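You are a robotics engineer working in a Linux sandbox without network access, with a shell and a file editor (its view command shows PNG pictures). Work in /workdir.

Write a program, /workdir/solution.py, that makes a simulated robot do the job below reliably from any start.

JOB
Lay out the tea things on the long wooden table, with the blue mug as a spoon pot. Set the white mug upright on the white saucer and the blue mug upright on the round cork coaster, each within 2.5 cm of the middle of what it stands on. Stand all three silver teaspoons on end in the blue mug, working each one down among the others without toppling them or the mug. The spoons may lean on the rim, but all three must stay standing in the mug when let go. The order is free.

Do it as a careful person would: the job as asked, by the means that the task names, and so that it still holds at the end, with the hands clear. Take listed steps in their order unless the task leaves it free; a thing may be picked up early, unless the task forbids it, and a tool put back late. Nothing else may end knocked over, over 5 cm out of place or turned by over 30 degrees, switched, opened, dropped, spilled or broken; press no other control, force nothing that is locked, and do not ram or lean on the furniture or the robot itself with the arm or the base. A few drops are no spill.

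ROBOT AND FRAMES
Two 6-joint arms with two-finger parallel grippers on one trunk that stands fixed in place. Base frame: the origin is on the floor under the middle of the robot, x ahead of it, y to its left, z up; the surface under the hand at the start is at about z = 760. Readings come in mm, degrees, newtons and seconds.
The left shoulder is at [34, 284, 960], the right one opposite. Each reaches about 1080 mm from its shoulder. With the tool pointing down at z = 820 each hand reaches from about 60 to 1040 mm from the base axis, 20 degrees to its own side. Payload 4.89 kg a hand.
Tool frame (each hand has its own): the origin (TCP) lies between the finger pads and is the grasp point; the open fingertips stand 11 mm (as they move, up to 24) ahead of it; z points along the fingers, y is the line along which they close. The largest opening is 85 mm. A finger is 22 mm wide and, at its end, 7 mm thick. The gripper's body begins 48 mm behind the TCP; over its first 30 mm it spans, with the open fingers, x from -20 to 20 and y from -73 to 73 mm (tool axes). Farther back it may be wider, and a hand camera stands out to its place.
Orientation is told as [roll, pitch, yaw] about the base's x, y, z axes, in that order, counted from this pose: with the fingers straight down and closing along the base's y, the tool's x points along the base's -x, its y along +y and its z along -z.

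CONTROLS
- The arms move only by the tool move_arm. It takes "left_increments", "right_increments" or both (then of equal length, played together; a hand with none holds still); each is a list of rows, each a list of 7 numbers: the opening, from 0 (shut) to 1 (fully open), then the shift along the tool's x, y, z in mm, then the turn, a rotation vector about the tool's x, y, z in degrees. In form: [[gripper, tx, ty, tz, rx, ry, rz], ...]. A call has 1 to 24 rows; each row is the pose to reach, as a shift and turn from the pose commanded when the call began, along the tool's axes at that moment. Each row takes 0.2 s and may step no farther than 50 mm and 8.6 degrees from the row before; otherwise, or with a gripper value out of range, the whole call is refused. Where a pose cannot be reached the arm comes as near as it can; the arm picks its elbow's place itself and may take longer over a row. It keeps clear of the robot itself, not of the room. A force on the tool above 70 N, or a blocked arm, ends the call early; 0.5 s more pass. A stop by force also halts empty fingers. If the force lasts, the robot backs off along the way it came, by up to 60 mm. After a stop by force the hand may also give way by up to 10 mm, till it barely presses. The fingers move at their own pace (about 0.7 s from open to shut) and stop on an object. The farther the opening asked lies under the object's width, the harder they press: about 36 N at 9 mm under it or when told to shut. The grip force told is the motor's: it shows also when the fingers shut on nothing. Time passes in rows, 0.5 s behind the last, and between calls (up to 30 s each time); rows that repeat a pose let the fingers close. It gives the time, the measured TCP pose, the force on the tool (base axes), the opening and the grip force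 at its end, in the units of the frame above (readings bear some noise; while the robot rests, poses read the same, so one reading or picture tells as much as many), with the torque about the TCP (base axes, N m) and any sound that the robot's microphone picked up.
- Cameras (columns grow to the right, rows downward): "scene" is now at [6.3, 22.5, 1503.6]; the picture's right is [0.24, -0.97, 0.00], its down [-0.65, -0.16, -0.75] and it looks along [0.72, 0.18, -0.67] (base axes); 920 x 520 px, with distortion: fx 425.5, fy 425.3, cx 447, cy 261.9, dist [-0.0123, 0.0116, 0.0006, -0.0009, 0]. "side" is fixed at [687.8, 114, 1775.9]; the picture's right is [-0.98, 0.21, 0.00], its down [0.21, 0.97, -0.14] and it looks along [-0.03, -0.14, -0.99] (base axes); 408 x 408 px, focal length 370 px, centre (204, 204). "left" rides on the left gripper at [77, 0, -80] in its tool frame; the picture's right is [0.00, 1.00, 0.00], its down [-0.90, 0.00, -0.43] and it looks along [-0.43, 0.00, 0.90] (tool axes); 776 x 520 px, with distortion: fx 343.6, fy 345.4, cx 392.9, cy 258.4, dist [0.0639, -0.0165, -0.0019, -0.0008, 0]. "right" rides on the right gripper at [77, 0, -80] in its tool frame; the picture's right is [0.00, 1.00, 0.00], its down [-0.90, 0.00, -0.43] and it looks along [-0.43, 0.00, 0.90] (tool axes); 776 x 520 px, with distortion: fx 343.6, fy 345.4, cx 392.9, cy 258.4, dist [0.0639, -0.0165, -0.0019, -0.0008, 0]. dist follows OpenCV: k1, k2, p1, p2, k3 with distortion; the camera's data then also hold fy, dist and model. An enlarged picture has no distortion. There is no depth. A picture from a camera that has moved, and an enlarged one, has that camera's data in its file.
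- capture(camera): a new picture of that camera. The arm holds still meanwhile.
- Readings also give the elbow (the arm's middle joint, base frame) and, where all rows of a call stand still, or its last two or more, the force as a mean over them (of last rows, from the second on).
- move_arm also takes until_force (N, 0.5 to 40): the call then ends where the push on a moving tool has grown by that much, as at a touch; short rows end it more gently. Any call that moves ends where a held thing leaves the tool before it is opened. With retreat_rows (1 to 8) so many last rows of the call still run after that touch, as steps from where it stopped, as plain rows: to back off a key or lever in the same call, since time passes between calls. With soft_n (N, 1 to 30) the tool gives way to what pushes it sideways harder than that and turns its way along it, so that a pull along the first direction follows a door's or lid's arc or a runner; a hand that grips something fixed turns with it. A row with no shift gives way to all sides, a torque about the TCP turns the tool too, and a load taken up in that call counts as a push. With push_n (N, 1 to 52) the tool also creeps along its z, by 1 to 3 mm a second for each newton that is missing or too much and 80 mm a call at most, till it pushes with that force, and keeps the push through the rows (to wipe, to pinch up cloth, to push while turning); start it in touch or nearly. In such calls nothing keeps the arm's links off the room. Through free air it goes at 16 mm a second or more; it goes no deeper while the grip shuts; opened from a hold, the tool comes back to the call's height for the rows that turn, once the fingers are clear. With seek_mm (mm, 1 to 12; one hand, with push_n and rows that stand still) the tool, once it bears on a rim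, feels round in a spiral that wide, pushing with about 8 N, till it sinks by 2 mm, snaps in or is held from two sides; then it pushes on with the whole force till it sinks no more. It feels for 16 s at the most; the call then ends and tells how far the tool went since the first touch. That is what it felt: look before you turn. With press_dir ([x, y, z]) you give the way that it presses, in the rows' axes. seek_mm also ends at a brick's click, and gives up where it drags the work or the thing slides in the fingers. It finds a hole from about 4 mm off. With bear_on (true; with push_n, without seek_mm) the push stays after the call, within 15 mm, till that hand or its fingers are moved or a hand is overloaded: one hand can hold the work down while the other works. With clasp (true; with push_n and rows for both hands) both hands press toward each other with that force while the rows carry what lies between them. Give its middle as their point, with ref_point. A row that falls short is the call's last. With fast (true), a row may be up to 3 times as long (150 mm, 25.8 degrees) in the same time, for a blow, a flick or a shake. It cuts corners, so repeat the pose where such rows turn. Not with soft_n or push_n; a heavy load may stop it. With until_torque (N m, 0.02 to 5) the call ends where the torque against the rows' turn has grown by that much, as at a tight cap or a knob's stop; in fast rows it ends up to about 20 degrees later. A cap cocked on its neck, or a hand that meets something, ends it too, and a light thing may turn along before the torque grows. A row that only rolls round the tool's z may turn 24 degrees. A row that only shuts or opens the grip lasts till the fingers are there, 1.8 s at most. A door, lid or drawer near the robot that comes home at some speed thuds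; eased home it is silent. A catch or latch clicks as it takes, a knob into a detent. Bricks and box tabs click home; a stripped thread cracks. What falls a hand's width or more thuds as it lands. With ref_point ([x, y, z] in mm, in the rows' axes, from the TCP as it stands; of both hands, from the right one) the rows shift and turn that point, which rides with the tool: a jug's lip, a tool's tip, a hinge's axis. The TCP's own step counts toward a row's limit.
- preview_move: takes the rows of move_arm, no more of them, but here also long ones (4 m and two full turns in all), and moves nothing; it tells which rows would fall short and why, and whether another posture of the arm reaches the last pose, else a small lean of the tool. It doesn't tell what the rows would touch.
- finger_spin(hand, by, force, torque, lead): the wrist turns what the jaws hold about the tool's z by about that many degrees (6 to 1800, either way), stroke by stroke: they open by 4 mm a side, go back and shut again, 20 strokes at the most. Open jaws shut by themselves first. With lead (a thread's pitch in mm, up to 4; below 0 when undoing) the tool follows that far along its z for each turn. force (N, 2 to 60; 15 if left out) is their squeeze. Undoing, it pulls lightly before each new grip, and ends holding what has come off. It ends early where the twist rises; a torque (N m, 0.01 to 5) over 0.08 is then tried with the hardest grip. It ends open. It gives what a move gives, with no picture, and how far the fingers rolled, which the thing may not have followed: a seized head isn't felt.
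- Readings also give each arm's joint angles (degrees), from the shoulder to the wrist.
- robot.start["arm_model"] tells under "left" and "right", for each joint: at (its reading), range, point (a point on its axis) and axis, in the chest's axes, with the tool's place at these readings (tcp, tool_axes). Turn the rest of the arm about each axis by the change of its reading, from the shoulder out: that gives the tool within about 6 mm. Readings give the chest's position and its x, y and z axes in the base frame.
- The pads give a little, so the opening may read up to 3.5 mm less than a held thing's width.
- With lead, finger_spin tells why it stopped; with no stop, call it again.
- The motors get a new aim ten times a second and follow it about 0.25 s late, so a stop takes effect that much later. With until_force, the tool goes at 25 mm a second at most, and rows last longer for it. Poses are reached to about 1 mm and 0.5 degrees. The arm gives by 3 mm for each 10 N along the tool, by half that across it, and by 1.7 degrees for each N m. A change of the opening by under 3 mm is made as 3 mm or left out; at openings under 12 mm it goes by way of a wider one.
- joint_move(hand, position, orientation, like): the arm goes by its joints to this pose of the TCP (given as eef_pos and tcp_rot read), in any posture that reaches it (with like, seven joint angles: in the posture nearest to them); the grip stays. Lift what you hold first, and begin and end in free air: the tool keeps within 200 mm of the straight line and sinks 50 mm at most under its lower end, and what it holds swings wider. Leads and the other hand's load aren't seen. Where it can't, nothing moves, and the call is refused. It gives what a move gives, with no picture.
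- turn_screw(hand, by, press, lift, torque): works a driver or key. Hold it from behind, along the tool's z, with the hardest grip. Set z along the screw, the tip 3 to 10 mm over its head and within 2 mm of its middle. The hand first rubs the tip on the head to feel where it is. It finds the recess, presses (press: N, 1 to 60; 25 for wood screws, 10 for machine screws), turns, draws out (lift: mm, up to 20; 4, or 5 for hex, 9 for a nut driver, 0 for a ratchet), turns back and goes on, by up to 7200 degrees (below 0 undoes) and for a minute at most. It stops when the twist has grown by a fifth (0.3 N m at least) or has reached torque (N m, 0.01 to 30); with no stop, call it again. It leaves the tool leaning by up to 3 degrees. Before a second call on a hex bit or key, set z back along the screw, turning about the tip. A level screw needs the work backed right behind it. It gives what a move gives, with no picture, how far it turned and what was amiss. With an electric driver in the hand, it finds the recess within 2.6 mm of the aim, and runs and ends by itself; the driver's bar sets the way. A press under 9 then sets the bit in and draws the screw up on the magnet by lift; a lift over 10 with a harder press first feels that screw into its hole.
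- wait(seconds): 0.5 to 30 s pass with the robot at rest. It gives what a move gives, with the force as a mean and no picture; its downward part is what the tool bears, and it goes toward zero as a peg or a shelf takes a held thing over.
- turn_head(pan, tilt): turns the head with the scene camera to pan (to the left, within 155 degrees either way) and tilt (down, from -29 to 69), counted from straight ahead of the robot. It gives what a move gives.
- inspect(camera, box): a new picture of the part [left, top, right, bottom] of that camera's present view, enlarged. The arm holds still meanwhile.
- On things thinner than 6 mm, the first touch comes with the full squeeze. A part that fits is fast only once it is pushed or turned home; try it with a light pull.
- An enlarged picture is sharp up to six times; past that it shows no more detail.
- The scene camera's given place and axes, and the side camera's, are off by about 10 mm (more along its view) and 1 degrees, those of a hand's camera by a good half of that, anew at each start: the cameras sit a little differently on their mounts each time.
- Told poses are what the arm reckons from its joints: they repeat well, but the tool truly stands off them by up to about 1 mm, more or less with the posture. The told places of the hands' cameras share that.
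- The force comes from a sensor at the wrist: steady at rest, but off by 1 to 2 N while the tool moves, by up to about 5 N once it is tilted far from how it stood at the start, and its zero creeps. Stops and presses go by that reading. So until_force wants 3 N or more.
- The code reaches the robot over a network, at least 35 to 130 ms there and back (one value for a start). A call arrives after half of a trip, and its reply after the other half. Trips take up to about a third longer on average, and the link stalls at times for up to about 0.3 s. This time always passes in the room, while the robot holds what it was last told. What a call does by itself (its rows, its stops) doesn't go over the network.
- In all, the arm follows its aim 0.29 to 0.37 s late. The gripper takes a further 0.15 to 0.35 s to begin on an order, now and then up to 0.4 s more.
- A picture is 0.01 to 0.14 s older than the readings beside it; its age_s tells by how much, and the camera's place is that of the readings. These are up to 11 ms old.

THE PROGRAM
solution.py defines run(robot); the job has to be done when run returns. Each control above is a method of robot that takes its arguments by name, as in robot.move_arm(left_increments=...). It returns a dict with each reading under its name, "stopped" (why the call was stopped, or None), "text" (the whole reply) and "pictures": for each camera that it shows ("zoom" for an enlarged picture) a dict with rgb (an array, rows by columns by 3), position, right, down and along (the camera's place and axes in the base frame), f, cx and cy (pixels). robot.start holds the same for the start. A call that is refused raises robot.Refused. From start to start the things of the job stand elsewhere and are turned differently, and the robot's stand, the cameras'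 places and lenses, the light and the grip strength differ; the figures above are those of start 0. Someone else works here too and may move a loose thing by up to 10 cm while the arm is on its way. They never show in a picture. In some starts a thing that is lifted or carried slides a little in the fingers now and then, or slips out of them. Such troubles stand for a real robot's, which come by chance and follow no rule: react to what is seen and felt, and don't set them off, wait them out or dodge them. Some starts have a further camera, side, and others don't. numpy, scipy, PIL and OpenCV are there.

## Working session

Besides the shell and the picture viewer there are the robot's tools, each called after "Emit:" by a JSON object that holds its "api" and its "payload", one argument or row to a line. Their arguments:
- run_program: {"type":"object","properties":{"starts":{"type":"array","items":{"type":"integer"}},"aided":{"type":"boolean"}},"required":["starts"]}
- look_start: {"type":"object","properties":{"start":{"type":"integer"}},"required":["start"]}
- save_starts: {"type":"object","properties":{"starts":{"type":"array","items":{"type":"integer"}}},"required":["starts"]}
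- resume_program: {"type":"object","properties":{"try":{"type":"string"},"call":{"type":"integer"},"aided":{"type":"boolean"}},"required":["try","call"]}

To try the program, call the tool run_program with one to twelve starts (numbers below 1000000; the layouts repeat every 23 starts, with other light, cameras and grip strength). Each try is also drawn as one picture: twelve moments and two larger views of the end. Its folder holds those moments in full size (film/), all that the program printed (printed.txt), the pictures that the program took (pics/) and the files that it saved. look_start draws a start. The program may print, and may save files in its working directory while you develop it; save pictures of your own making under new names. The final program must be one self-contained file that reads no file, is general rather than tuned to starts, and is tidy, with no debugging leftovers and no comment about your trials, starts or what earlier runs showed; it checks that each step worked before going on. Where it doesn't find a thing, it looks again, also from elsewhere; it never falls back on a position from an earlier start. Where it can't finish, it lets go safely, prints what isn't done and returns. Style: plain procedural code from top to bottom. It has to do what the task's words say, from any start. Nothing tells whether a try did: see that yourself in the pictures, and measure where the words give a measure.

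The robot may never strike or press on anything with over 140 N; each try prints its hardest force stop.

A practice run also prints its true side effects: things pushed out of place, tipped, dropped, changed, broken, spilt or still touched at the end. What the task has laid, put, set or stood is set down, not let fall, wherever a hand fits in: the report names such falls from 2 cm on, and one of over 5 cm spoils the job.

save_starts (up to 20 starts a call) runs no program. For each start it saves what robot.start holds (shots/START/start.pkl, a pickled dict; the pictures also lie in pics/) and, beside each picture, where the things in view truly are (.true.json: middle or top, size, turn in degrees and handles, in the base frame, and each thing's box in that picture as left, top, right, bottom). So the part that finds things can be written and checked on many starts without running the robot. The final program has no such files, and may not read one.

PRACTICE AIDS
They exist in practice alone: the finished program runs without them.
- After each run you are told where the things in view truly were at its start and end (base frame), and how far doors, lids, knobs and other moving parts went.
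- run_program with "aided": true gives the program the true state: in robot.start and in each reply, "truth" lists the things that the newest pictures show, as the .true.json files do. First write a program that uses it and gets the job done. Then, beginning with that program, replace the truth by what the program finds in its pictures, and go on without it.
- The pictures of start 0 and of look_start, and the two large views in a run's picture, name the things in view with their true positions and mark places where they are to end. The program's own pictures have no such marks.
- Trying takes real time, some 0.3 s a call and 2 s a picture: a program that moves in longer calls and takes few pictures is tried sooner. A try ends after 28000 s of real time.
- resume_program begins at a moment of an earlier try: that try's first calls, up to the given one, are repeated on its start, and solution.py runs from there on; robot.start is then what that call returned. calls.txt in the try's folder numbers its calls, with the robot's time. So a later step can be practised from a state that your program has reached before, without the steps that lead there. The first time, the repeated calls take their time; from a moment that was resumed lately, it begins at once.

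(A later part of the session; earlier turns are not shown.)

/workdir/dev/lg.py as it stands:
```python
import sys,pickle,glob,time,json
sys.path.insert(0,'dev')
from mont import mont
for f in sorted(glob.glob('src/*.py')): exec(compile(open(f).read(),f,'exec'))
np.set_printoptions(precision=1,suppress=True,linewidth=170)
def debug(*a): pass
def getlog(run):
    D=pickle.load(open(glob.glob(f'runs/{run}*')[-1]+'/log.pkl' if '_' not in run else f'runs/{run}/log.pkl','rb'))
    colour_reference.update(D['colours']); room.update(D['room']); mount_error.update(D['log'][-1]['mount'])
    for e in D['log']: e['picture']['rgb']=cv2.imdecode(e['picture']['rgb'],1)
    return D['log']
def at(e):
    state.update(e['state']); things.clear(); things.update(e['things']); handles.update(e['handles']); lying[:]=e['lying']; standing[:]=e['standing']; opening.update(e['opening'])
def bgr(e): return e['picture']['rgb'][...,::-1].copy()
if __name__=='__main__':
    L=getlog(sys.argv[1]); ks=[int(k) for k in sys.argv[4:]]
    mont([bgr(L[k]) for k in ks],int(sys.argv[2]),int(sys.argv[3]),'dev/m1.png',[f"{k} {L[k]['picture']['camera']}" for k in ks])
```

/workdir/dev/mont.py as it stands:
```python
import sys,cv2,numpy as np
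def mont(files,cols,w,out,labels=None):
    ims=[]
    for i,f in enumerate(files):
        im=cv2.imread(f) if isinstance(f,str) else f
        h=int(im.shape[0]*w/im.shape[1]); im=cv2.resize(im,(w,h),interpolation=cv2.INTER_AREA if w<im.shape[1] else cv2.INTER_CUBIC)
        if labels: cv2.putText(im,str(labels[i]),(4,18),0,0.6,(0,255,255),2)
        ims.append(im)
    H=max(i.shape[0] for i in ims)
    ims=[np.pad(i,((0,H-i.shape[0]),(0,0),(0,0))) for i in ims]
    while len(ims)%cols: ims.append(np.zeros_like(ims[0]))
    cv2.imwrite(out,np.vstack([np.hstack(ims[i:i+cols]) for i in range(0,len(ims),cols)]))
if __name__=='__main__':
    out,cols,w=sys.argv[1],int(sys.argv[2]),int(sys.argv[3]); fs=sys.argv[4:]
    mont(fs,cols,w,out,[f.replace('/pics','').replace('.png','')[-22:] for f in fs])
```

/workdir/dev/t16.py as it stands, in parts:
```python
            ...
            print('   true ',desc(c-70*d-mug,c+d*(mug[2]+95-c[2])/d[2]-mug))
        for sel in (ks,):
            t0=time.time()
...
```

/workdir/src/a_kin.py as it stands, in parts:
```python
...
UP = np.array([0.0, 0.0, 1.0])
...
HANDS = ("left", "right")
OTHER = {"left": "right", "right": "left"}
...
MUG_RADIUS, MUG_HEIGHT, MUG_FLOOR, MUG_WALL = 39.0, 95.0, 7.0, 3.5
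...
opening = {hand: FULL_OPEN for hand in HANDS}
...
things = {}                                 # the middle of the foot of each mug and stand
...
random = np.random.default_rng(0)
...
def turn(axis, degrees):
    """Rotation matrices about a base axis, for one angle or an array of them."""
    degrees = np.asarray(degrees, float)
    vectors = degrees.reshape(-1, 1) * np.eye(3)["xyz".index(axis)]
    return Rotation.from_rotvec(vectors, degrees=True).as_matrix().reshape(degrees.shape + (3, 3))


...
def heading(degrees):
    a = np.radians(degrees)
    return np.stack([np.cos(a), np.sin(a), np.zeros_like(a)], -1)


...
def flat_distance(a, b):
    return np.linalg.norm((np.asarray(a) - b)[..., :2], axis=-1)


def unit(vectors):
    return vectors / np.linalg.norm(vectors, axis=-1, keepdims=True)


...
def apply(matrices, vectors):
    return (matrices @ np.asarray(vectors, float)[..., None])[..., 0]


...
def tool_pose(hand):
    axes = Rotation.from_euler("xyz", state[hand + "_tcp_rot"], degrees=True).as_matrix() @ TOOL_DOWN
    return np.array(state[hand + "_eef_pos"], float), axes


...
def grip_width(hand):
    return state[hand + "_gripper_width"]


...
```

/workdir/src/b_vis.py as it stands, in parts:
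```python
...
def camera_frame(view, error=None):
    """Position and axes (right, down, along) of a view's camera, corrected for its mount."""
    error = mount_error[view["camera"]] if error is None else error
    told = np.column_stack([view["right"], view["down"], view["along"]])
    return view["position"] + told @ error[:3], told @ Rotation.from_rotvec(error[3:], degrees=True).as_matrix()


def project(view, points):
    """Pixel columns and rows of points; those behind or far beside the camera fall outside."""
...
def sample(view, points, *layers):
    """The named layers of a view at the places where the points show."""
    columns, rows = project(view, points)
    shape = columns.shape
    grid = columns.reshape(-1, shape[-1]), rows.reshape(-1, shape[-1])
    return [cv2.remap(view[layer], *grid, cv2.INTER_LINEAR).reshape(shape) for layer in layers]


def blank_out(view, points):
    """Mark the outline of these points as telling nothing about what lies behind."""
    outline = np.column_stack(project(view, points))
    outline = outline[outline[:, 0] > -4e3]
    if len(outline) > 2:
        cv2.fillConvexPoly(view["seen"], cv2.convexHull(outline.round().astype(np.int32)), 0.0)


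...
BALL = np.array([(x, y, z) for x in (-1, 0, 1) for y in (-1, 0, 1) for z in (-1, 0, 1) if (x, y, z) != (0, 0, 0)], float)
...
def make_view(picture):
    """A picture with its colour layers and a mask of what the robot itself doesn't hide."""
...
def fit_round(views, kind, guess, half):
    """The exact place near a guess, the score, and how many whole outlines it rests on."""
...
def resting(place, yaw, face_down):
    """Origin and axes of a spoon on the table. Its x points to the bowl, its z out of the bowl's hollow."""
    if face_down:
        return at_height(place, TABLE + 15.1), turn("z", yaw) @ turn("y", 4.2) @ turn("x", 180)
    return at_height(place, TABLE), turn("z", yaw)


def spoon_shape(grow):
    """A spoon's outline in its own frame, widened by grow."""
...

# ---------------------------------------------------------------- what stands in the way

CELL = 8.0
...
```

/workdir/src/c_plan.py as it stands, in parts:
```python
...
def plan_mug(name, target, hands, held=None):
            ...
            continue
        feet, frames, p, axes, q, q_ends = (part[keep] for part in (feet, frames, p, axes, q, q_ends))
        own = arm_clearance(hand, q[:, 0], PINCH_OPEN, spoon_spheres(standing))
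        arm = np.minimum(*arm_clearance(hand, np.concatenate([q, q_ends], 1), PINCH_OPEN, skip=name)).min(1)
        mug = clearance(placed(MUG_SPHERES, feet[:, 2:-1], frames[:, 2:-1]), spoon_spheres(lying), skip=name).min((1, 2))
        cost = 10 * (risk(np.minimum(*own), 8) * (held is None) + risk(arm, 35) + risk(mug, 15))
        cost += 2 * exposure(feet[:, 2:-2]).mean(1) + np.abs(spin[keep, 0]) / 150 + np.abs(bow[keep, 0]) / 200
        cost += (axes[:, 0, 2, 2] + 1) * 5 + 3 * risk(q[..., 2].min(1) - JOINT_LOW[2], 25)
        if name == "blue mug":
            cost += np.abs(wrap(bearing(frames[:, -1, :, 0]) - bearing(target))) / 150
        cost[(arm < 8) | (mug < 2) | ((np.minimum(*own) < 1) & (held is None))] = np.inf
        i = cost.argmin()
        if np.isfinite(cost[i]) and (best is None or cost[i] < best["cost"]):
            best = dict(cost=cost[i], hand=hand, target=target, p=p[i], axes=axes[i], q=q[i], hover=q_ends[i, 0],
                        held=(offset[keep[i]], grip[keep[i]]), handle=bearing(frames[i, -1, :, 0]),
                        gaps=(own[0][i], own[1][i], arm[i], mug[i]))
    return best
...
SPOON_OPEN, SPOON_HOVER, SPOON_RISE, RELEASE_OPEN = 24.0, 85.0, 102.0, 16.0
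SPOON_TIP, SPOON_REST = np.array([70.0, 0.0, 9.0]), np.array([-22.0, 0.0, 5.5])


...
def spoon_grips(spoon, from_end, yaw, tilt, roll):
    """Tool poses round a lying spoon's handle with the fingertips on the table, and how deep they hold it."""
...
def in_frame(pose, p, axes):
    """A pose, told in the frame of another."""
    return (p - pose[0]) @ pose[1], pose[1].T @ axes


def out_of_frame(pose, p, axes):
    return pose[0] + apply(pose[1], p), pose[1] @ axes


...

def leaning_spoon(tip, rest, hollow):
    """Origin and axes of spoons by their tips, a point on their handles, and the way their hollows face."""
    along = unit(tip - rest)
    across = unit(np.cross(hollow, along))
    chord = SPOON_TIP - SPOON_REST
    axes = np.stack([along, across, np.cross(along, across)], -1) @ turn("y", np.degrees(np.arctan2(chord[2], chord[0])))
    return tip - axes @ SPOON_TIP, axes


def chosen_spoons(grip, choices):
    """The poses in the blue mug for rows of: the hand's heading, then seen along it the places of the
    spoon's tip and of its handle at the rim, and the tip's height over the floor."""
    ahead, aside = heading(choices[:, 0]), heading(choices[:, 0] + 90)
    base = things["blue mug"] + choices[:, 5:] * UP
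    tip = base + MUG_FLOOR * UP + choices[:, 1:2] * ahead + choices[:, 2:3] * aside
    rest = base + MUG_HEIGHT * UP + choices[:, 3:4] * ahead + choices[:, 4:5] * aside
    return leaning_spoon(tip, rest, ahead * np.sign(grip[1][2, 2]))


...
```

```bash
cd /workdir && sed -i 's/for sel in (ks,):/for sel in (ks[:3],ks[2:]):/; /print("      reg"/d' dev/t16.py && python dev/t16.py 011_start3 011_start14 011_start4 | cut -c1-62 | grep -v "^   t "
```

```text
011_start3
   true  az  -47 r 34 tip[  9. -11.]
   1 3 az  -47 r 34 tip[ 9. -6.] roll  177 0.62 [41. 35. 54.] 
   1 3 az  -51 r 32 tip[-0. -5.] roll -163 0.01 [7. 1. 0.] [20
   1 3 az  -47 r 34 tip[ 9. -6.] roll -180 0.47 [54. 29. 18.] 
   1 3 az  -45 r 35 tip[15. -6.] roll -169 0.00 [0. 0. 0.] [0.
   true  az   19 r 34 tip[8. 6.]
   true  az  -46 r 34 tip[ 10. -10.]
   2 3 az   19 r 33 tip[6. 9.] roll  180 0.66 [40. 43. 54.] [6
   2 3 az  -47 r 34 tip[ 9. -5.] roll -175 0.60 [47. 33. 48.] 
   2 3 az  180 r 35 tip[-30.  -9.] roll  175 0.05 [ 8. 12. 15.
   2 3 az   18 r 33 tip[5. 8.] roll  179 0.54 [54. 31. 35.] [9
   2 3 az  -47 r 34 tip[11. -6.] roll -178 0.51 [47. 42. 22.] 
   2 3 az  179 r 35 tip[-30.  -9.] roll    8 0.01 [11.  4. 11.
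   true  az   19 r 34 tip[9. 6.]
   true  az  -48 r 34 tip[13. -7.]
   true  az  -28 r 32 tip[-18.  -5.]
   3 3 az   18 r 33 tip[4. 9.] roll -174 0.71 [44. 49. 52.] [7
   3 3 az  -30 r 35 tip[-17.   5.] roll  -56 0.52 [46. 39. 37.
   3 3 az  -49 r 35 tip[ 8. -7.] roll  164 0.40 [38. 28. 22.] 
   3 3 az  -30 r 34 tip[-26.  16.] roll  -71 0.10 [ 3. 20. 10.
   3 3 az  -32 r 35 tip[-23.   5.] roll  -73 0.39 [35. 40. 21.
   3 3 az   18 r 33 tip[6. 9.] roll  172 0.48 [52. 22. 34.] [9
   3 3 az  -50 r 35 tip[ 9. -5.] roll  174 0.28 [21. 28. 13.] 
   3 3 az  -31 r 34 tip[-23.  14.] roll  -97 0.08 [10.  3.  7.
011_start14
   true  az   25 r 35 tip[ 8. 10.]
   1 3 az   23 r 33 tip[4. 9.] roll  175 0.52 [38. 38. 47.] [7
   1 3 az   19 r 35 tip[19.  4.] roll  -21 0.03 [ 4. 13. 11.] 
   1 3 az   23 r 34 tip[5. 9.] roll  177 0.48 [47. 31. 36.] [9
   1 3 az   18 r 35 tip[10.  4.] roll -152 0.02 [13.  0.  4.] 
   true  az   24 r 30 tip[-2. -3.]
   true  az   25 r 34 tip[12. 14.]
   2 3 az   22 r 30 tip[-10. -14.] roll   63 0.66 [46. 48. 49.
   2 3 az   22 r 34 tip[-12.  -2.] roll    1 0.18 [20.  5. 20.
   2 3 az   21 r 30 tip[-19.  -4.] roll  -39 0.10 [13.  1.  8.
   2 3 az   19 r 32 tip[ 4. -7.] roll  151 0.50 [56. 18. 38.] 
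   2 3 az   16 r 35 tip[19. -8.] roll  -22 0.10 [21.  1. 17.] 
   2 3 az   21 r 35 tip[-24.   5.] roll  -44 0.07 [11.  9.  5.
   true  az   18 r 30 tip[-1. -6.]
   true  az   20 r 33 tip[13. 11.]
   true  az   72 r 31 tip[-15.  -0.]
   3 3 az   18 r 32 tip[-22.  -2.] roll  -49 0.66 [59. 46. 32.
   3 3 az   74 r 31 tip[-22.   1.] roll -175 0.70 [49. 58. 26.
   3 3 az   26 r 32 tip[-3. -8.] roll   79 0.21 [16. 28. 13.] 
   3 3 az   22 r 33 tip[-2.  5.] roll  157 0.04 [4. 6. 0.] [ 7
   3 3 az   19 r 30 tip[-6. -8.] roll  156 0.46 [32. 30. 40.] 
   3 3 az   73 r 32 tip[-22.  -2.] roll -177 0.51 [26. 21. 53.
   3 3 az   24 r 33 tip[-12.  -6.] roll   36 0.11 [10.  8. 17.
   3 3 az   74 r 35 tip[-13.  20.] roll   50 0.06 [11.  4. -0.
011_start4
   true  az  -52 r 34 tip[ 7. -9.]
   1 3 az  -52 r 34 tip[ 9. -3.] roll -180 0.51 [42. 19. 47.] 
   1 3 az  -51 r 35 tip[11. -7.] roll  170 0.00 [0. 1. 0.] [0.
   1 3 az  -52 r 34 tip[11. -5.] roll  174 0.46 [50. 34. 11.] 
   1 3 az  -54 r 35 tip[ 3. -8.] roll  128 0.01 [0. 0. 3.] [0.
   true  az   46 r 32 tip[-7.  9.]
   true  az  -54 r 34 tip[11. -9.]
   2 3 az   48 r 33 tip[-8. 10.] roll  173 0.73 [42. 53. 50.] 
   2 3 az  -52 r 34 tip[10. -5.] roll  171 0.55 [41. 31. 46.] 
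   2 3 az  -60 r 35 tip[-9.  0.] roll  -75 0.03 [18.  3.  7.] 
   2 3 az   47 r 33 tip[-8. 10.] roll  173 0.57 [51. 25. 48.] 
   2 3 az  -52 r 34 tip[11. -5.] roll  178 0.50 [45. 48. 13.] 
   2 3 az  -55 r 35 tip[-1. -8.] roll  165 0.03 [0. 8. 5.] [ 0
   true  az   51 r 31 tip[-15.   0.]
   true  az   30 r 32 tip[-6. 11.]
   true  az  -54 r 34 tip[11. -9.]
   3 3 az   51 r 32 tip[-21.   3.] roll -174 0.62 [49. 60. 10.
   3 3 az   31 r 33 tip[-12.  10.] roll -160 0.56 [43. 57.  6.
   3 3 az  -53 r 34 tip[10. -5.] roll  173 0.58 [50. 25. 47.] 
   3 3 az  -62 r 35 tip[-22.   0.] roll  -66 0.05 [22.  3.  6.
   3 3 az  -53 r 35 tip[ 9. -5.] roll  173 0.49 [47. 40. 20.] 
   3 3 az   51 r 32 tip[-17.   4.] roll  178 0.41 [ 8. 19. 53.
   3 3 az   32 r 33 tip[-6.  8.] roll  175 0.32 [ 8.  6. 50.] 
   3 3 az   52 r 34 tip[-31.   2.] roll  -92 0.04 [ 0. 10.  2.
```

```bash
cd /workdir && cat dev/t9.py; python dev/t9.py 011_start3 011_start4 011_start14 | cut -c1-170; grep -h "held\|plan spoon" runs/011_start*/debug.txt | cut -c1-200
```

```text
__name__='x'
exec(open('dev/lg.py').read())
for r in sys.argv[1:]:
    L=getlog(r); last=None
    for k,e in enumerate(L):
        at(e)
        for h in HANDS:
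            if opening[h]==0 and grip_width(h)>1:
                p,A=tool_pose(h)
                for t in e['truth'] or []:
                    if t['name'] in('teaspoon','mug') and 'centre' in t and np.linalg.norm(np.array(t['centre'])-p)<110 and t['foot_top_z'][0]>772:
                        c=(np.array(t['centre'])-p)@A
                        s=f"{r} {h[0]} w{grip_width(h)} {t['name']} c {c} hd {(np.array(t['handles'][0])-p)@A} tilt {t['tilt']} foot {t['foot_top_z'][0]}"
                        if s!=last: print(k,s)
                        last=s
17 011_start3 r w5.5 mug c [-10.  -50.2  44.8] hd [-43.3 -91.9  38. ] tilt 1 foot 800.0
19 011_start3 r w5.5 mug c [-10.1 -50.2  43.8] hd [-43.3 -91.9  38. ] tilt 1 foot 800.0
26 011_start3 r w6.5 mug c [12.8 25.8 45. ] hd [57.1 -4.4 41.3] tilt 1 foot 786.0
34 011_start3 l w8.0 teaspoon c [-25.3  -0.3  18.2] hd [-6.9  0.  17.8] tilt 78 foot 886.0
35 011_start3 l w8.0 teaspoon c [-26.3  -0.2  18.4] hd [-6.9  0.  17.8] tilt 78 foot 886.0
36 011_start3 l w8.0 teaspoon c [-26.3  -0.2  18.4] hd [-6.9  0.  17.8] tilt 78 foot 885.0
50 011_start3 l w8.0 teaspoon c [-22.9   0.3  21.3] hd [-2.8  0.2 19. ] tilt 82 foot 885.0
51 011_start3 l w8.0 teaspoon c [-22.    0.3  21.1] hd [-2.8  0.2 19. ] tilt 82 foot 885.0
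52 011_start3 l w8.0 teaspoon c [-22.9   0.3  21.3] hd [-2.8  0.2 19. ] tilt 82 foot 885.0
66 011_start3 l w8.5 teaspoon c [27.7  0.4 17.7] hd [ 8.6  0.7 17.9] tilt 72 foot 880.0
68 011_start3 l w8.5 teaspoon c [27.8  1.3 17.2] hd [ 8.6  0.7 17.9] tilt 72 foot 880.0
16 011_start4 l w6.1 mug c [-8.8 50.3 46.3] hd [-36.   97.3  39.1] tilt 2 foot 797.0
17 011_start4 l w6.1 mug c [-8.9 50.3 47.3] hd [-36.9  97.   39.1] tilt 2 foot 797.0
18 011_start4 l w6.1 mug c [-8.8 50.3 46.3] hd [-36.9  97.   39.1] tilt 2 foot 797.0
25 011_start4 r w7.2 mug c [26.5 39.4 38.1] hd [74.5 49.2 15.8] tilt 0 foot 787.0
27 011_start4 r w7.2 mug c [25.5 39.1 38.4] hd [74.5 49.2 15.8] tilt 0 foot 787.0
34 011_start4 l w8.3 teaspoon c [-28.3  -0.5  18. ] hd [-8.8 -0.4 18.3] tilt 78 foot 883.0
35 011_start4 l w8.3 teaspoon c [-28.4   0.4  17.5] hd [-8.8 -0.4 18.3] tilt 78 foot 883.0
50 011_start4 l w7.9 teaspoon c [-27.6   0.   17. ] hd [-8.1 -0.1 17. ] tilt 78 foot 882.0
52 011_start4 l w7.9 teaspoon c [-27.5  -0.8  17.6] hd [-8.1 -0.1 17. ] tilt 78 foot 882.0
66 011_start4 l w8.3 teaspoon c [-27.7  -0.2  18.1] hd [-8.3 -0.3 18.5] tilt 80 foot 883.0
68 011_start4 l w8.3 teaspoon c [-27.6  -0.9  18.7] hd [-8.3 -0.3 18.5] tilt 80 foot 883.0
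17 011_start14 r w6.5 mug c [  0.4 -54.   46.3] hd [   0.6 -107.6   39.5] tilt 2 foot 794.0
18 011_start14 r w6.5 mug c [  0.4 -54.   45.3] hd [   0.6 -107.6   39.5] tilt 2 foot 794.0
25 011_start14 r w7.2 mug c [31.1 34.6 37.8] hd [77.1 33.6  9.6] tilt 5 foot 781.0
34 011_start14 r w8.3 teaspoon c [28.6 -0.1 18.3] hd [ 9.1  0.3 18.1] tilt 77 foot 881.0
35 011_start14 r w8.3 teaspoon c [28.6 -0.1 18.3] hd [ 9.2 -0.6 17.9] tilt 77 foot 881.0
56 011_start14 r w8.3 teaspoon c [28.3  0.7 19.1] hd [ 8.9  0.1 18.4] tilt 77 foot 880.0
58 011_start14 r w8.3 teaspoon c [27.3  0.7 18.9] hd [ 8.9  0.1 18.4] tilt 77 foot 880.0
59 011_start14 r w8.3 teaspoon c [28.3  0.7 19.1] hd [ 8.9  0.1 18.4] tilt 77 foot 880.0
94 011_start14 l w8.3 teaspoon c [-28.5  -0.8  17.9] hd [-10.2   0.2  17.7] tilt 78 foot 882.0
95 011_start14 l w8.3 teaspoon c [-28.4  -0.1  18.6] hd [-9.2  0.3 17.5] tilt 78 foot 882.0
[72 144.9 p31] plan spoon right 1.00 5.65 [  4.8   6.  993.5   9.   14.6   5.4   8.9  29.    6.7  11. ]
[90 184.5 p38] held [-27.   0.  24.] 8.30
[125 248.5 p53] plan spoon right 1.00 5.44 [ 7.3  4.8  3.9 19.5 26.  -9.3 -0.9 16.4 -1.9  8.5]
[141 277.5 p60] held [-27.  -0.  24.] 8.30
[177 340.3 p75] plan spoon right -1.00 7.97 [  6.    4.3   1.    3.5   0.1 -17.2 -14.4   5.9 -16.7  10.7]
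[219 417.4 p92] plan spoon left -1.00 7.70 [  5.2   4.2   0.8   6.   45.3 -18.2   8.9   3.4  18.   11. ]
[234 481.4 p97] held [-27.   0.  24.] 8.30
[72 144.1 p32] plan spoon left -1.00 4.63 [  4.6   4.6 993.5  12.1 -46.4   6.7   3.1  30.    1.6  10.9]
[87 182.4 p37] held [-27.  -0.  24.] 8.00
[106 213.4 p47] plan spoon left -1.00 5.36 [ 5.8  7.2  1.5 13.7 12.8 -6.3  8.  20.7  5.   9.5]
[122 246.8 p53] held [-27.  -0.  24.] 8.00
[141 277.9 p63] plan spoon left 1.00 6.65 [  5.3   5.5   0.8   5.6 -31.5 -16.8 -15.2  16.2  -9.3   9.3]
[157 308.7 p70] held [-27.  -0.  24.] 8.50
[74 148.5 p31] plan spoon left -1.00 4.69 [  4.7   8.5 993.5  11.4 -57.3   6.6   4.7  30.    3.   11. ]
[91 186.2 p37] held [-27.   0.  24.] 8.30
[110 213.0 p47] plan spoon left -1.00 4.85 [ 6.6  6.   5.2 10.  35.7 -6.3 12.1 17.9  7.9  9.6]
[125 245.1 p53] held [-27.  -0.  24.] 7.90
[144 272.6 p63] plan spoon left -1.00 6.91 [  8.5   4.2   2.    6.5  38.3 -18.   10.3   2.9  11.8  11. ]
[159 302.7 p69] held [-27.   0.  24.] 8.30
```

```bash
cd /workdir && cat > dev/t17.py <<'EOF'
__name__='x'
exec(open('dev/lg.py').read())
out=[];lab=[]
for r,ks in (('011_start3',(32,33,34,35,36,48,49,50,51,52,65,66,67,68,69)),('011_start14',(55,56,57,58,59,92,93,94,95,96))):
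    L=getlog(r)
    for k in ks: out.append(bgr(L[k])); lab.append(f"{k} {L[k]['picture']['camera']}")
mont(out,5,390,'dev/m1.png',lab)
EOF
rm -f dev/m1.png; python dev/t17.py
```

```text
(no output)
```

View /workdir/dev/m1.png

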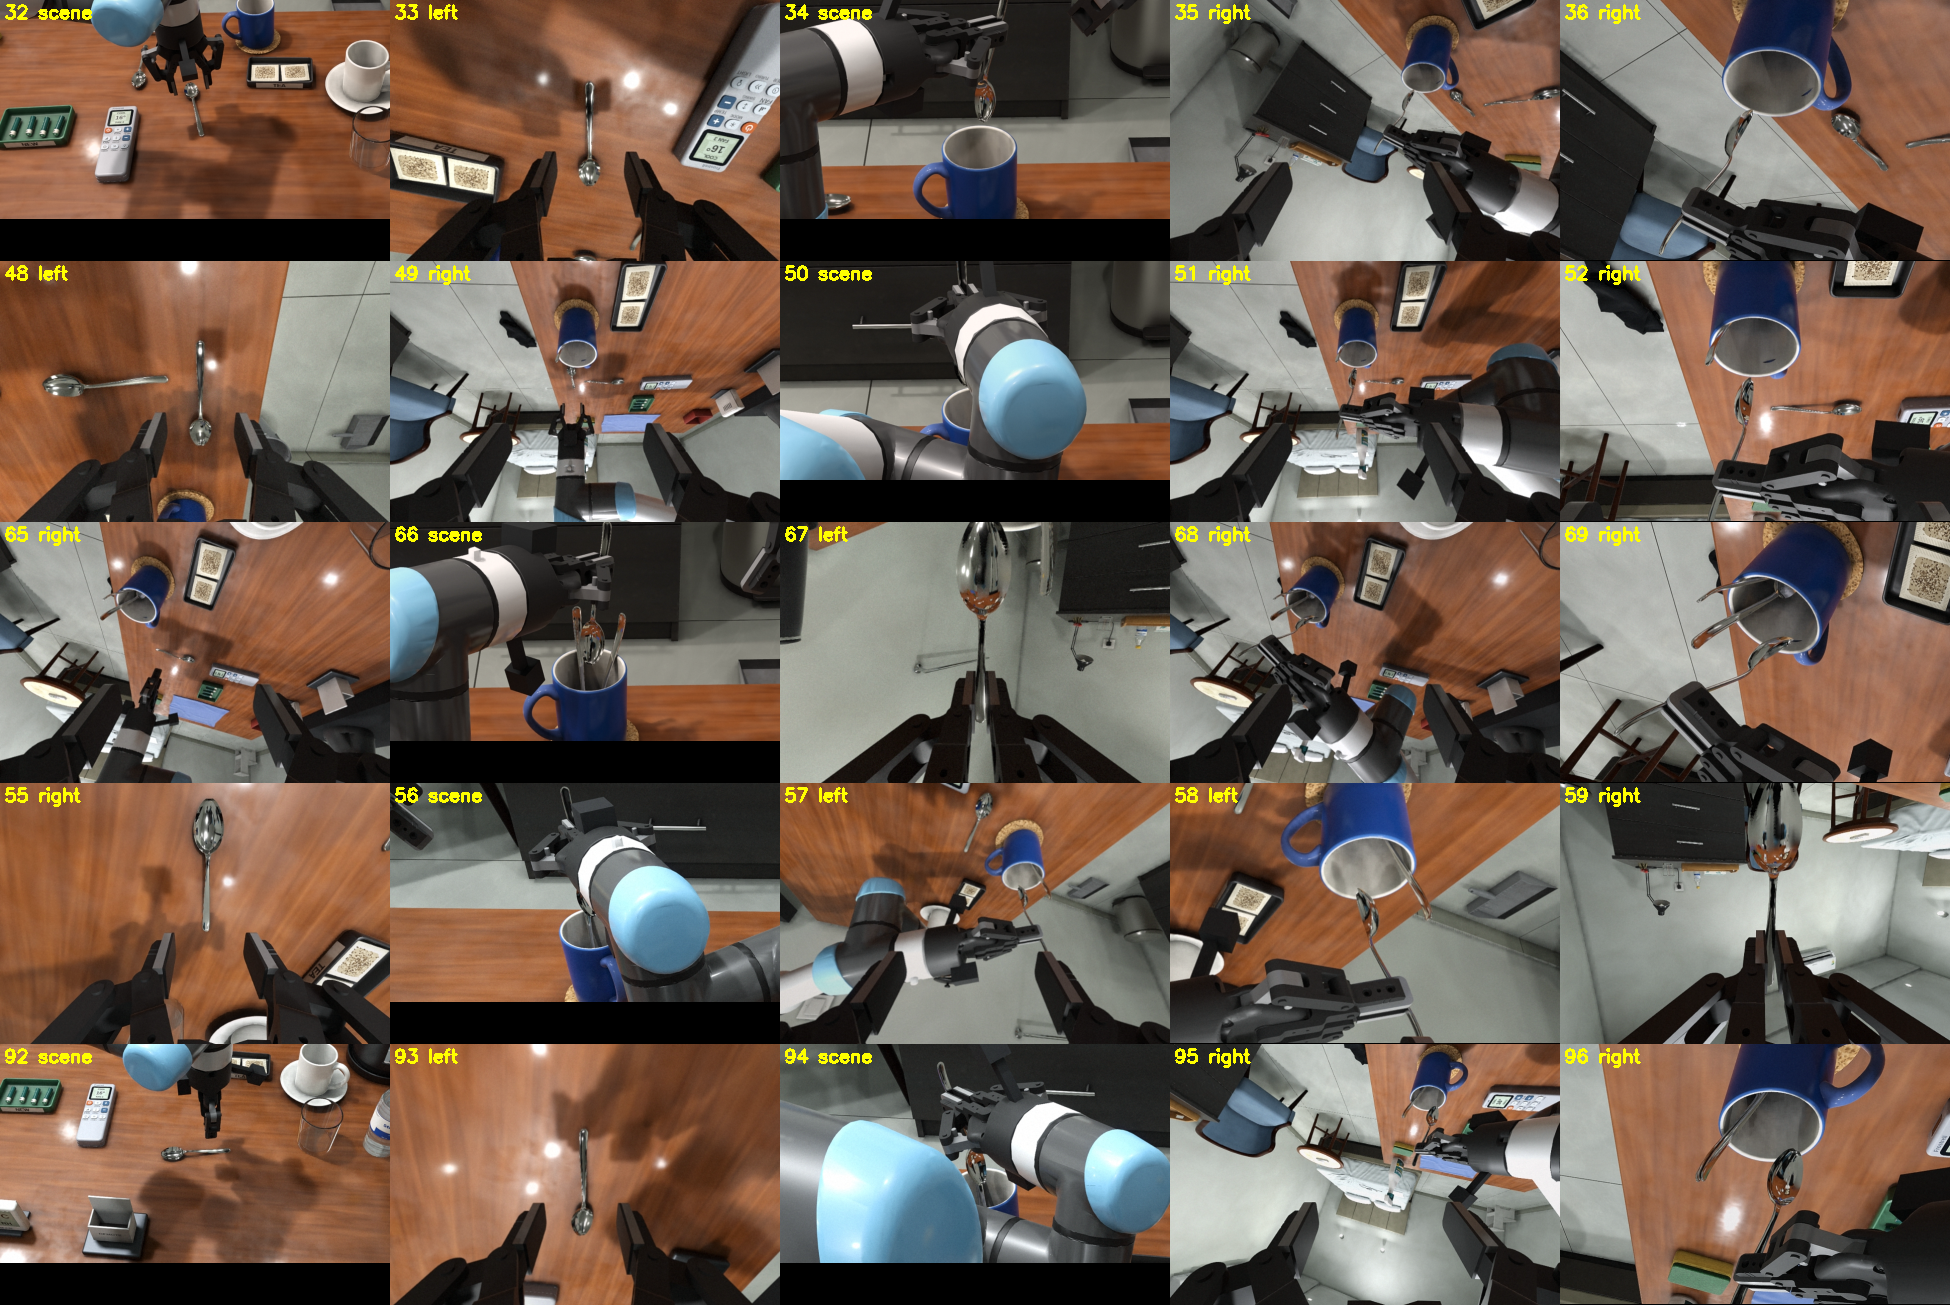

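```bash
cd /workdir
python - <<'EOF'
s=open('src/b_vis.py').read()
new='''# A spoon's sections along its x: the height of their widest line, their half width, and their depth under that line.
HANDLE_SECTIONS = np.array([(x, np.interp(x, [-45, 15], [1.3, 12.5]), np.interp(x, [-45, 15], [4.2, 1.9]), 1.3)
                            for x in range(-67, 14, 5)])
BOWL_SECTIONS = np.array([(47.5 - 22.5 * x, 10.5, 14 * y, 10 * y) for x, y, _ in heading(np.linspace(25, 170, 11))])
SPOON_SECTIONS = np.concatenate([HANDLE_SECTIONS, BOWL_SECTIONS])
SPOON_TIP, SPOON_REST = np.array([70.0, 0.0, 9.0]), np.array([-22.0, 0.0, 5.5])


def leaning_spoon(tip, rest, hollow):
    """Origin and axes of spoons by their tips, a point on their handles, and the way their hollows face."""
    along = unit(tip - rest)
    across = unit(np.cross(hollow, along))
    chord = SPOON_TIP - SPOON_REST
    axes = np.stack([along, across, np.cross(along, across)], -1) @ turn("y", np.degrees(np.arctan2(chord[2], chord[0])))
    return tip - axes @ SPOON_TIP, axes


def edge_view(view):
    """A view, lined up on the blue mug's rim, with its edges as complex numbers of twice their direction."""
    mug = things["blue mug"]
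    place, score, shown = fit_round([view], "mug", mug, 5)
    scale = view["f"] / np.linalg.norm(view["position"] - mug - MUG_HEIGHT * UP)
    level = cv2.GaussianBlur(np.sqrt(view["rgb"] * np.float32(255)), (0, 0), max(0.7, 0.3 * scale))
    down, right = (slope * scale for slope in np.gradient(level, axis=(0, 1)))
    edges = ((right + 1j * down) ** 2).sum(-1)
    return dict(view, position=view["position"] + (mug - place) * (score > 0.5 and shown > 0.5), scale=scale,
                edges=edges / (np.abs(edges) + 15 ** 2), seen=view["seen"].copy())


def outline_scores(view, origins, frames, sections, demand):
    """By how much the edges along the outlines of spoons in these poses exceed the demand."""
    eye, rim = camera_frame(view)[0], things["blue mug"] + MUG_HEIGHT * UP
    x, z, width, depth = sections.T
    line = origins[:, None] + np.column_stack([x, 0 * x, z]) @ np.swapaxes(frames, 1, 2)
    through = line + (eye - line) * ((rim[2] - line[..., 2]) / (eye[2] - line[..., 2]))[..., None]
    shown = (line[..., 2] > rim[2]) | (flat_distance(through, rim) < MUG_RADIUS - 5)
    across = np.cross(unit(origins - eye), frames[..., 0])
    total = 0.0
    for side in (unit(across), -unit(across)):
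        y, z = ((side * frames[..., axis]).sum(-1, keepdims=True) for axis in (1, 2))
        outline = line + np.hypot(y * width, z * np.where(z < 0, depth, 1.3))[..., None] * side[:, None]
        columns, rows = project(view, outline)
        way = np.gradient(columns + 1j * rows, axis=1) ** 2
        real, imaginary, seen = sample(view, outline, "real", "imaginary", "seen")
        fit = -(real * way.real + imaginary * way.imag) / (np.abs(way) + 1e-6)
        total = total + ((np.minimum(fit, 0.7) - demand) * seen * shown).mean(1) / 2
    return total * np.linalg.norm(across, axis=-1)


def best_outline(views, poses_of, rows, spread, sections):
    """The spoon that best fits the edges, found from rough to fine, and its score.

    poses_of turns rows of numbers into spoons; spread tells how far each number varies for a mm of blur.
    """
    for blur, keep, demand in ((2.5, 150, 0.15), (1.6, 60, 0.2), (1.0, 25, 0.25), (0.6, 10, 0.3), (0.6, 4, 0.3)):
        for view in views:
            for layer, part in (("real", view["edges"].real), ("imaginary", view["edges"].imag)):
                view[layer] = cv2.GaussianBlur(np.float32(part * view["seen"]), (0, 0), blur * view["scale"])
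        origins, frames = poses_of(rows)
        scores = sum(outline_scores(view, origins, frames, sections, demand) for view in views)
        noise = random.normal(0, blur * np.array(spread), (1500, len(spread))) * np.linspace(0, 1.3, 1500)[:, None]
        rows = rows[scores.argsort()[-keep:]][np.arange(1500) % keep] + noise
    return (origins[scores.argmax()], frames[scores.argmax()]), float(scores.max())


def standing_poses(rows):
    """Spoons in the blue mug, for rows of: the tip's place on its floor, the handle's at its rim, the hollow's heading."""
    tip, rest = (np.column_stack([part / np.maximum(flat_distance(part, 0)[:, None] / limit, 1), np.full(len(rows), z)])
                 for part, limit, z in ((rows[:, :2], 31, MUG_FLOOR), (rows[:, 2:4], 35, MUG_HEIGHT)))
    return leaning_spoon(things["blue mug"] + tip, things["blue mug"] + rest, heading(rows[:, 4]))


def find_standing(views, most):
    """The spoons that stand in the blue mug. Each one found is masked, so that it isn't counted twice."""
    views, found = [edge_view(view) for view in views], []
    while len(found) < most:
        rows = random.uniform(-1, 1, (12000, 5)) * [30, 30, 40, 40, 180]
        spoon, score = best_outline(views, standing_poses, rows, [4, 4, 1, 1, 20], HANDLE_SECTIONS)
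        debug("stands", spoon[0] + spoon[1] @ SPOON_TIP - things["blue mug"], spoon[0] + spoon[1] @ SPOON_REST - things["blue mug"], score)
        if score < 0.1 + 0.01 * len(views):
            break
        found.append(spoon)
        shells = np.array([[x, 0, z] + BALL * [4.5, width + 1.7, 3] for x, z, width, _ in HANDLE_SECTIONS])
        for view in views:
            for piece in np.concatenate([shells[:-1], shells[1:]], 1):
                blank_out(view, spoon[0] + piece @ spoon[1].T)
    return found


def fit_held(views, expected, pads):
    """The pose of a held spoon, which may have slid and swung between the pads, and its score."""
    def poses_of(rows):
        swing = Rotation.from_rotvec(rows[:, 3:] * expected[1][:, 1], degrees=True).as_matrix()
        return pads + apply(swing, expected[0] - pads) + rows[:, :3].clip(-12, 12) * [1, 0.15, 0.5] @ expected[1].T, swing @ expected[1]

    rows = random.normal(0, [4, 4, 4, 10], (3000, 4))
    return best_outline([edge_view(view) for view in views], poses_of, rows, [1.5, 2, 1.5, 1], SPOON_SECTIONS)


# ---------------------------------------------------------------- what stands in the way
'''
s=s.replace("# ---------------------------------------------------------------- what stands in the way\n",new)
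open('src/b_vis.py','w').write(s)
s=open('src/c_plan.py').read()
s=s.replace("SPOON_TIP, SPOON_REST = np.array([70.0, 0.0, 9.0]), np.array([-22.0, 0.0, 5.5])\n","")
a=s.index("def leaning_spoon"); b=s.index("def chosen_spoons")
s=s[:a]+s[b:]
open('src/c_plan.py','w').write(s)
EOF
cat > dev/t18.py <<'EOF'
__name__='x'
exec(open('dev/lg.py').read())
out=[];lab=[]
for r in sys.argv[1:]:
    L=getlog(r)
    for k,e in enumerate(L):
        at(e); hs=[h for h in HANDS if opening[h]==0 and grip_width(h)>1]
        if not hs or e['picture']['camera']!='scene': continue
        h=hs[0]; p,A=tool_pose(h)
        if abs(A[2,2])>0.6 or flat_distance(p,things['blue mug'])>100: continue
        ks=[k]; j=k+1
        while j<len(L) and L[j]['state']['clock']==e['state']['clock']: ks.append(j); j+=1
        ks=[q for q in ks if not (q+1 in ks and L[q+1]['picture']['camera']==L[q]['picture']['camera'])]
        yaw=0 if A[2,0]>0 else 180
        sp=resting(np.zeros(3),0,False); gp,gA,_=spoon_grips(sp,43,yaw,0,0); grip=in_frame(sp,gp+UP,gA)
        exp=out_of_frame((p,A),*in_frame(grip,np.zeros(3),np.eye(3)))
        T=[t for q in ks for t in L[q]['truth'] if t['name']=='teaspoon' and t['foot_top_z'][0]>850]
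        def show(s): return f"c {(s[0]+s[1]@[0,0,7]-p)@A} hd {(s[0]+s[1]@[-19,0,7]-p)@A} tilt {np.degrees(np.arcsin(-s[1][2,0])):.1f} foot {(s[0]+s[1]@SPOON_TIP)[2]:.0f}"
        print(r,ks); print('   exp ',show(exp)); t=T[0]; print('   true',f"c {(np.array(t['centre'])-p)@A} hd {(np.array(t['handles'][0])-p)@A} tilt {t['tilt']} foot {t['foot_top_z'][0]}")
        V=[make_view(L[q]['picture']) for q in ks]
        for sel in (V,[v for v in V if v['camera']==OTHER[h]]):
            t0=time.time(); s,sc=fit_held(sel,exp,p+18*A[:,2]); print('   fit ',show(s),round(sc,2),'tipshift',(s[0]+s[1]@SPOON_TIP-exp[0]-exp[1]@SPOON_TIP)@A,round(time.time()-t0,1))
        v=edge_view(sel[0]); im=v['rgb'][...,::-1].copy()
        for sp,col in ((exp,(0,0,255)),(s,(0,255,0))):
            for u,w in zip(*project(v,sp[0]+spoon_shape(0)@sp[1].T)): cv2.circle(im,(int(u),int(w)),1,col,-1)
        out.append(im); lab.append(f"{r} {k}")
mont(out[:9],3,620,'dev/m1.png',lab)
EOF
rm -f dev/m1.png; python dev/t18.py 011_start3 011_start4 011_start14
```

```text
011_start3 [34, 36]
   exp  c [-27.   0.  18.] hd [-8. -0. 18.] tilt 77.5 foot 886
   true c [-25.3  -0.3  18.2] hd [-6.9  0.  17.8] tilt 78 foot 886.0
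   fit  c [-26.1   0.2  18.6] hd [-7.1  0.2 18.2] tilt 78.5 foot 887 0.17 tipshift [0.9 0.2 1.8] 0.3
   fit  c [-27.1  -1.6  18.8] hd [-8.1 -1.6 18.4] tilt 78.4 foot 886 0.11 tipshift [-0.1 -1.6  1.9] 0.1
011_start3 [50, 52]
   exp  c [-27.  -0.  18.] hd [-8. -0. 18.] tilt 75.0 foot 885
   true c [-22.9   0.3  21.3] hd [-2.8  0.2 19. ] tilt 82 foot 885.0
   fit  c [-22.3   1.   19.7] hd [-3.4  1.  17.4] tilt 82.0 foot 887 0.09 tipshift [ 5.   1.  10.4] 0.3
   fit  c [-23.5  -1.8  21.1] hd [-4.7 -1.8 18.8] tilt 81.9 foot 886 0.08 tipshift [ 3.8 -1.8 11.7] 0.1
011_start3 [66, 67, 69]
   exp  c [27.  0. 18.] hd [ 8.  0. 18.] tilt 71.4 foot 884
   true c [27.7  0.4 17.7] hd [ 8.6  0.7 17.9] tilt 72 foot 880.0
   fit  c [28.2  0.4 16.7] hd [ 9.2  0.4 17. ] tilt 70.8 foot 883 0.18 tipshift [ 1.2  0.4 -2.1] 0.4
   fit  c [29.4  1.8 16.9] hd [10.4  1.8 17.1] tilt 70.8 foot 882 0.09 tipshift [ 2.3  1.8 -1.8] 0.1
011_start4 [34, 36]
   exp  c [-27.  -0.  18.] hd [-8.  0. 18.] tilt 77.4 foot 886
   true c [-28.3  -0.5  18. ] hd [-8.8 -0.4 18.3] tilt 78 foot 883.0
   fit  c [-27.6  -1.8  17.9] hd [-8.6 -1.8 17.8] tilt 77.6 foot 886 0.17 tipshift [-0.6 -1.8  0.1] 0.3
   fit  c [-28.   -0.9  18.4] hd [-9.  -0.9 18.4] tilt 77.5 foot 885 0.08 tipshift [-1.  -0.9  0.5] 0.1
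011_start4 [50, 52]
   exp  c [-27.  -0.  18.] hd [-8. -0. 18.] tilt 76.6 foot 885
   true c [-27.6   0.   17. ] hd [-8.1 -0.1 17. ] tilt 78 foot 882.0
   fit  c [-27.4   0.4  18.1] hd [-8.4  0.4 17.4] tilt 78.8 foot 884 0.11 tipshift [-0.4  0.4  2.9] 0.3
   fit  c [-29.1  -0.6  16.9] hd [-10.1  -0.6  17. ] tilt 76.4 foot 883 0.06 tipshift [-2.1 -0.6 -1.3] 0.1
011_start4 [66, 68]
   exp  c [-27.  -0.  18.] hd [-8. -0. 18.] tilt 78.8 foot 885
   true c [-27.7  -0.2  18.1] hd [-8.3 -0.3 18.5] tilt 80 foot 883.0
   fit  c [-25.4  -1.6  16. ] hd [-6.5 -1.6 14.4] tilt 83.5 foot 886 0.07 tipshift [ 1.7 -1.6  3.8] 0.3
   fit  c [-25.4  -0.9  16.5] hd [-6.5 -0.9 17.4] tilt 76.0 foot 888 0.03 tipshift [ 1.7 -0.9 -5. ] 0.1
011_start14 [34, 36, 37]
   exp  c [27. -0. 18.] hd [ 8.  0. 18.] tilt 77.2 foot 885
   true c [28.6 -0.1 18.3] hd [ 9.1  0.3 18.1] tilt 77 foot 881.0
   fit  c [27.2  0.6 15.8] hd [ 8.2  0.6 16.1] tilt 76.4 foot 885 0.11 tipshift [ 0.2  0.6 -3.2] 0.4
   fit  c [30.5 -1.6 16.8] hd [11.5 -1.6 17. ] tilt 76.6 foot 882 0.05 tipshift [ 3.5 -1.6 -2. ] 0.2
011_start14 [56, 58, 59]
   exp  c [27. -0. 18.] hd [ 8. -0. 18.] tilt 75.8 foot 883
   true c [28.3  0.7 19.1] hd [ 8.9  0.1 18.4] tilt 77 foot 880.0
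   fit  c [25.1  1.5 16.2] hd [ 6.1  1.5 15.2] tilt 78.8 foot 885 0.15 tipshift [-1.9  1.5  1.8] 0.5
   fit  c [27.  -1.7 17.2] hd [ 8.  -1.7 16.2] tilt 79.0 foot 882 0.07 tipshift [-0.  -1.7  3.1] 0.2
011_start14 [94, 96]
   exp  c [-27.   0.  18.] hd [-8.  0. 18.] tilt 77.0 foot 886
   true c [-28.5  -0.8  17.9] hd [-10.2   0.2  17.7] tilt 78 foot 882.0
   fit  c [-25.9  -1.2  13.3] hd [-6.9 -1.2 12.4] tilt 79.3 foot 887 0.1 tipshift [ 1.1 -1.2 -1.5] 0.3
   fit  c [-24.8  -1.3  16.8] hd [-5.9 -1.3 17.1] tilt 76.0 foot 888 0.08 tipshift [ 2.2 -1.3 -2.5] 0.1
```

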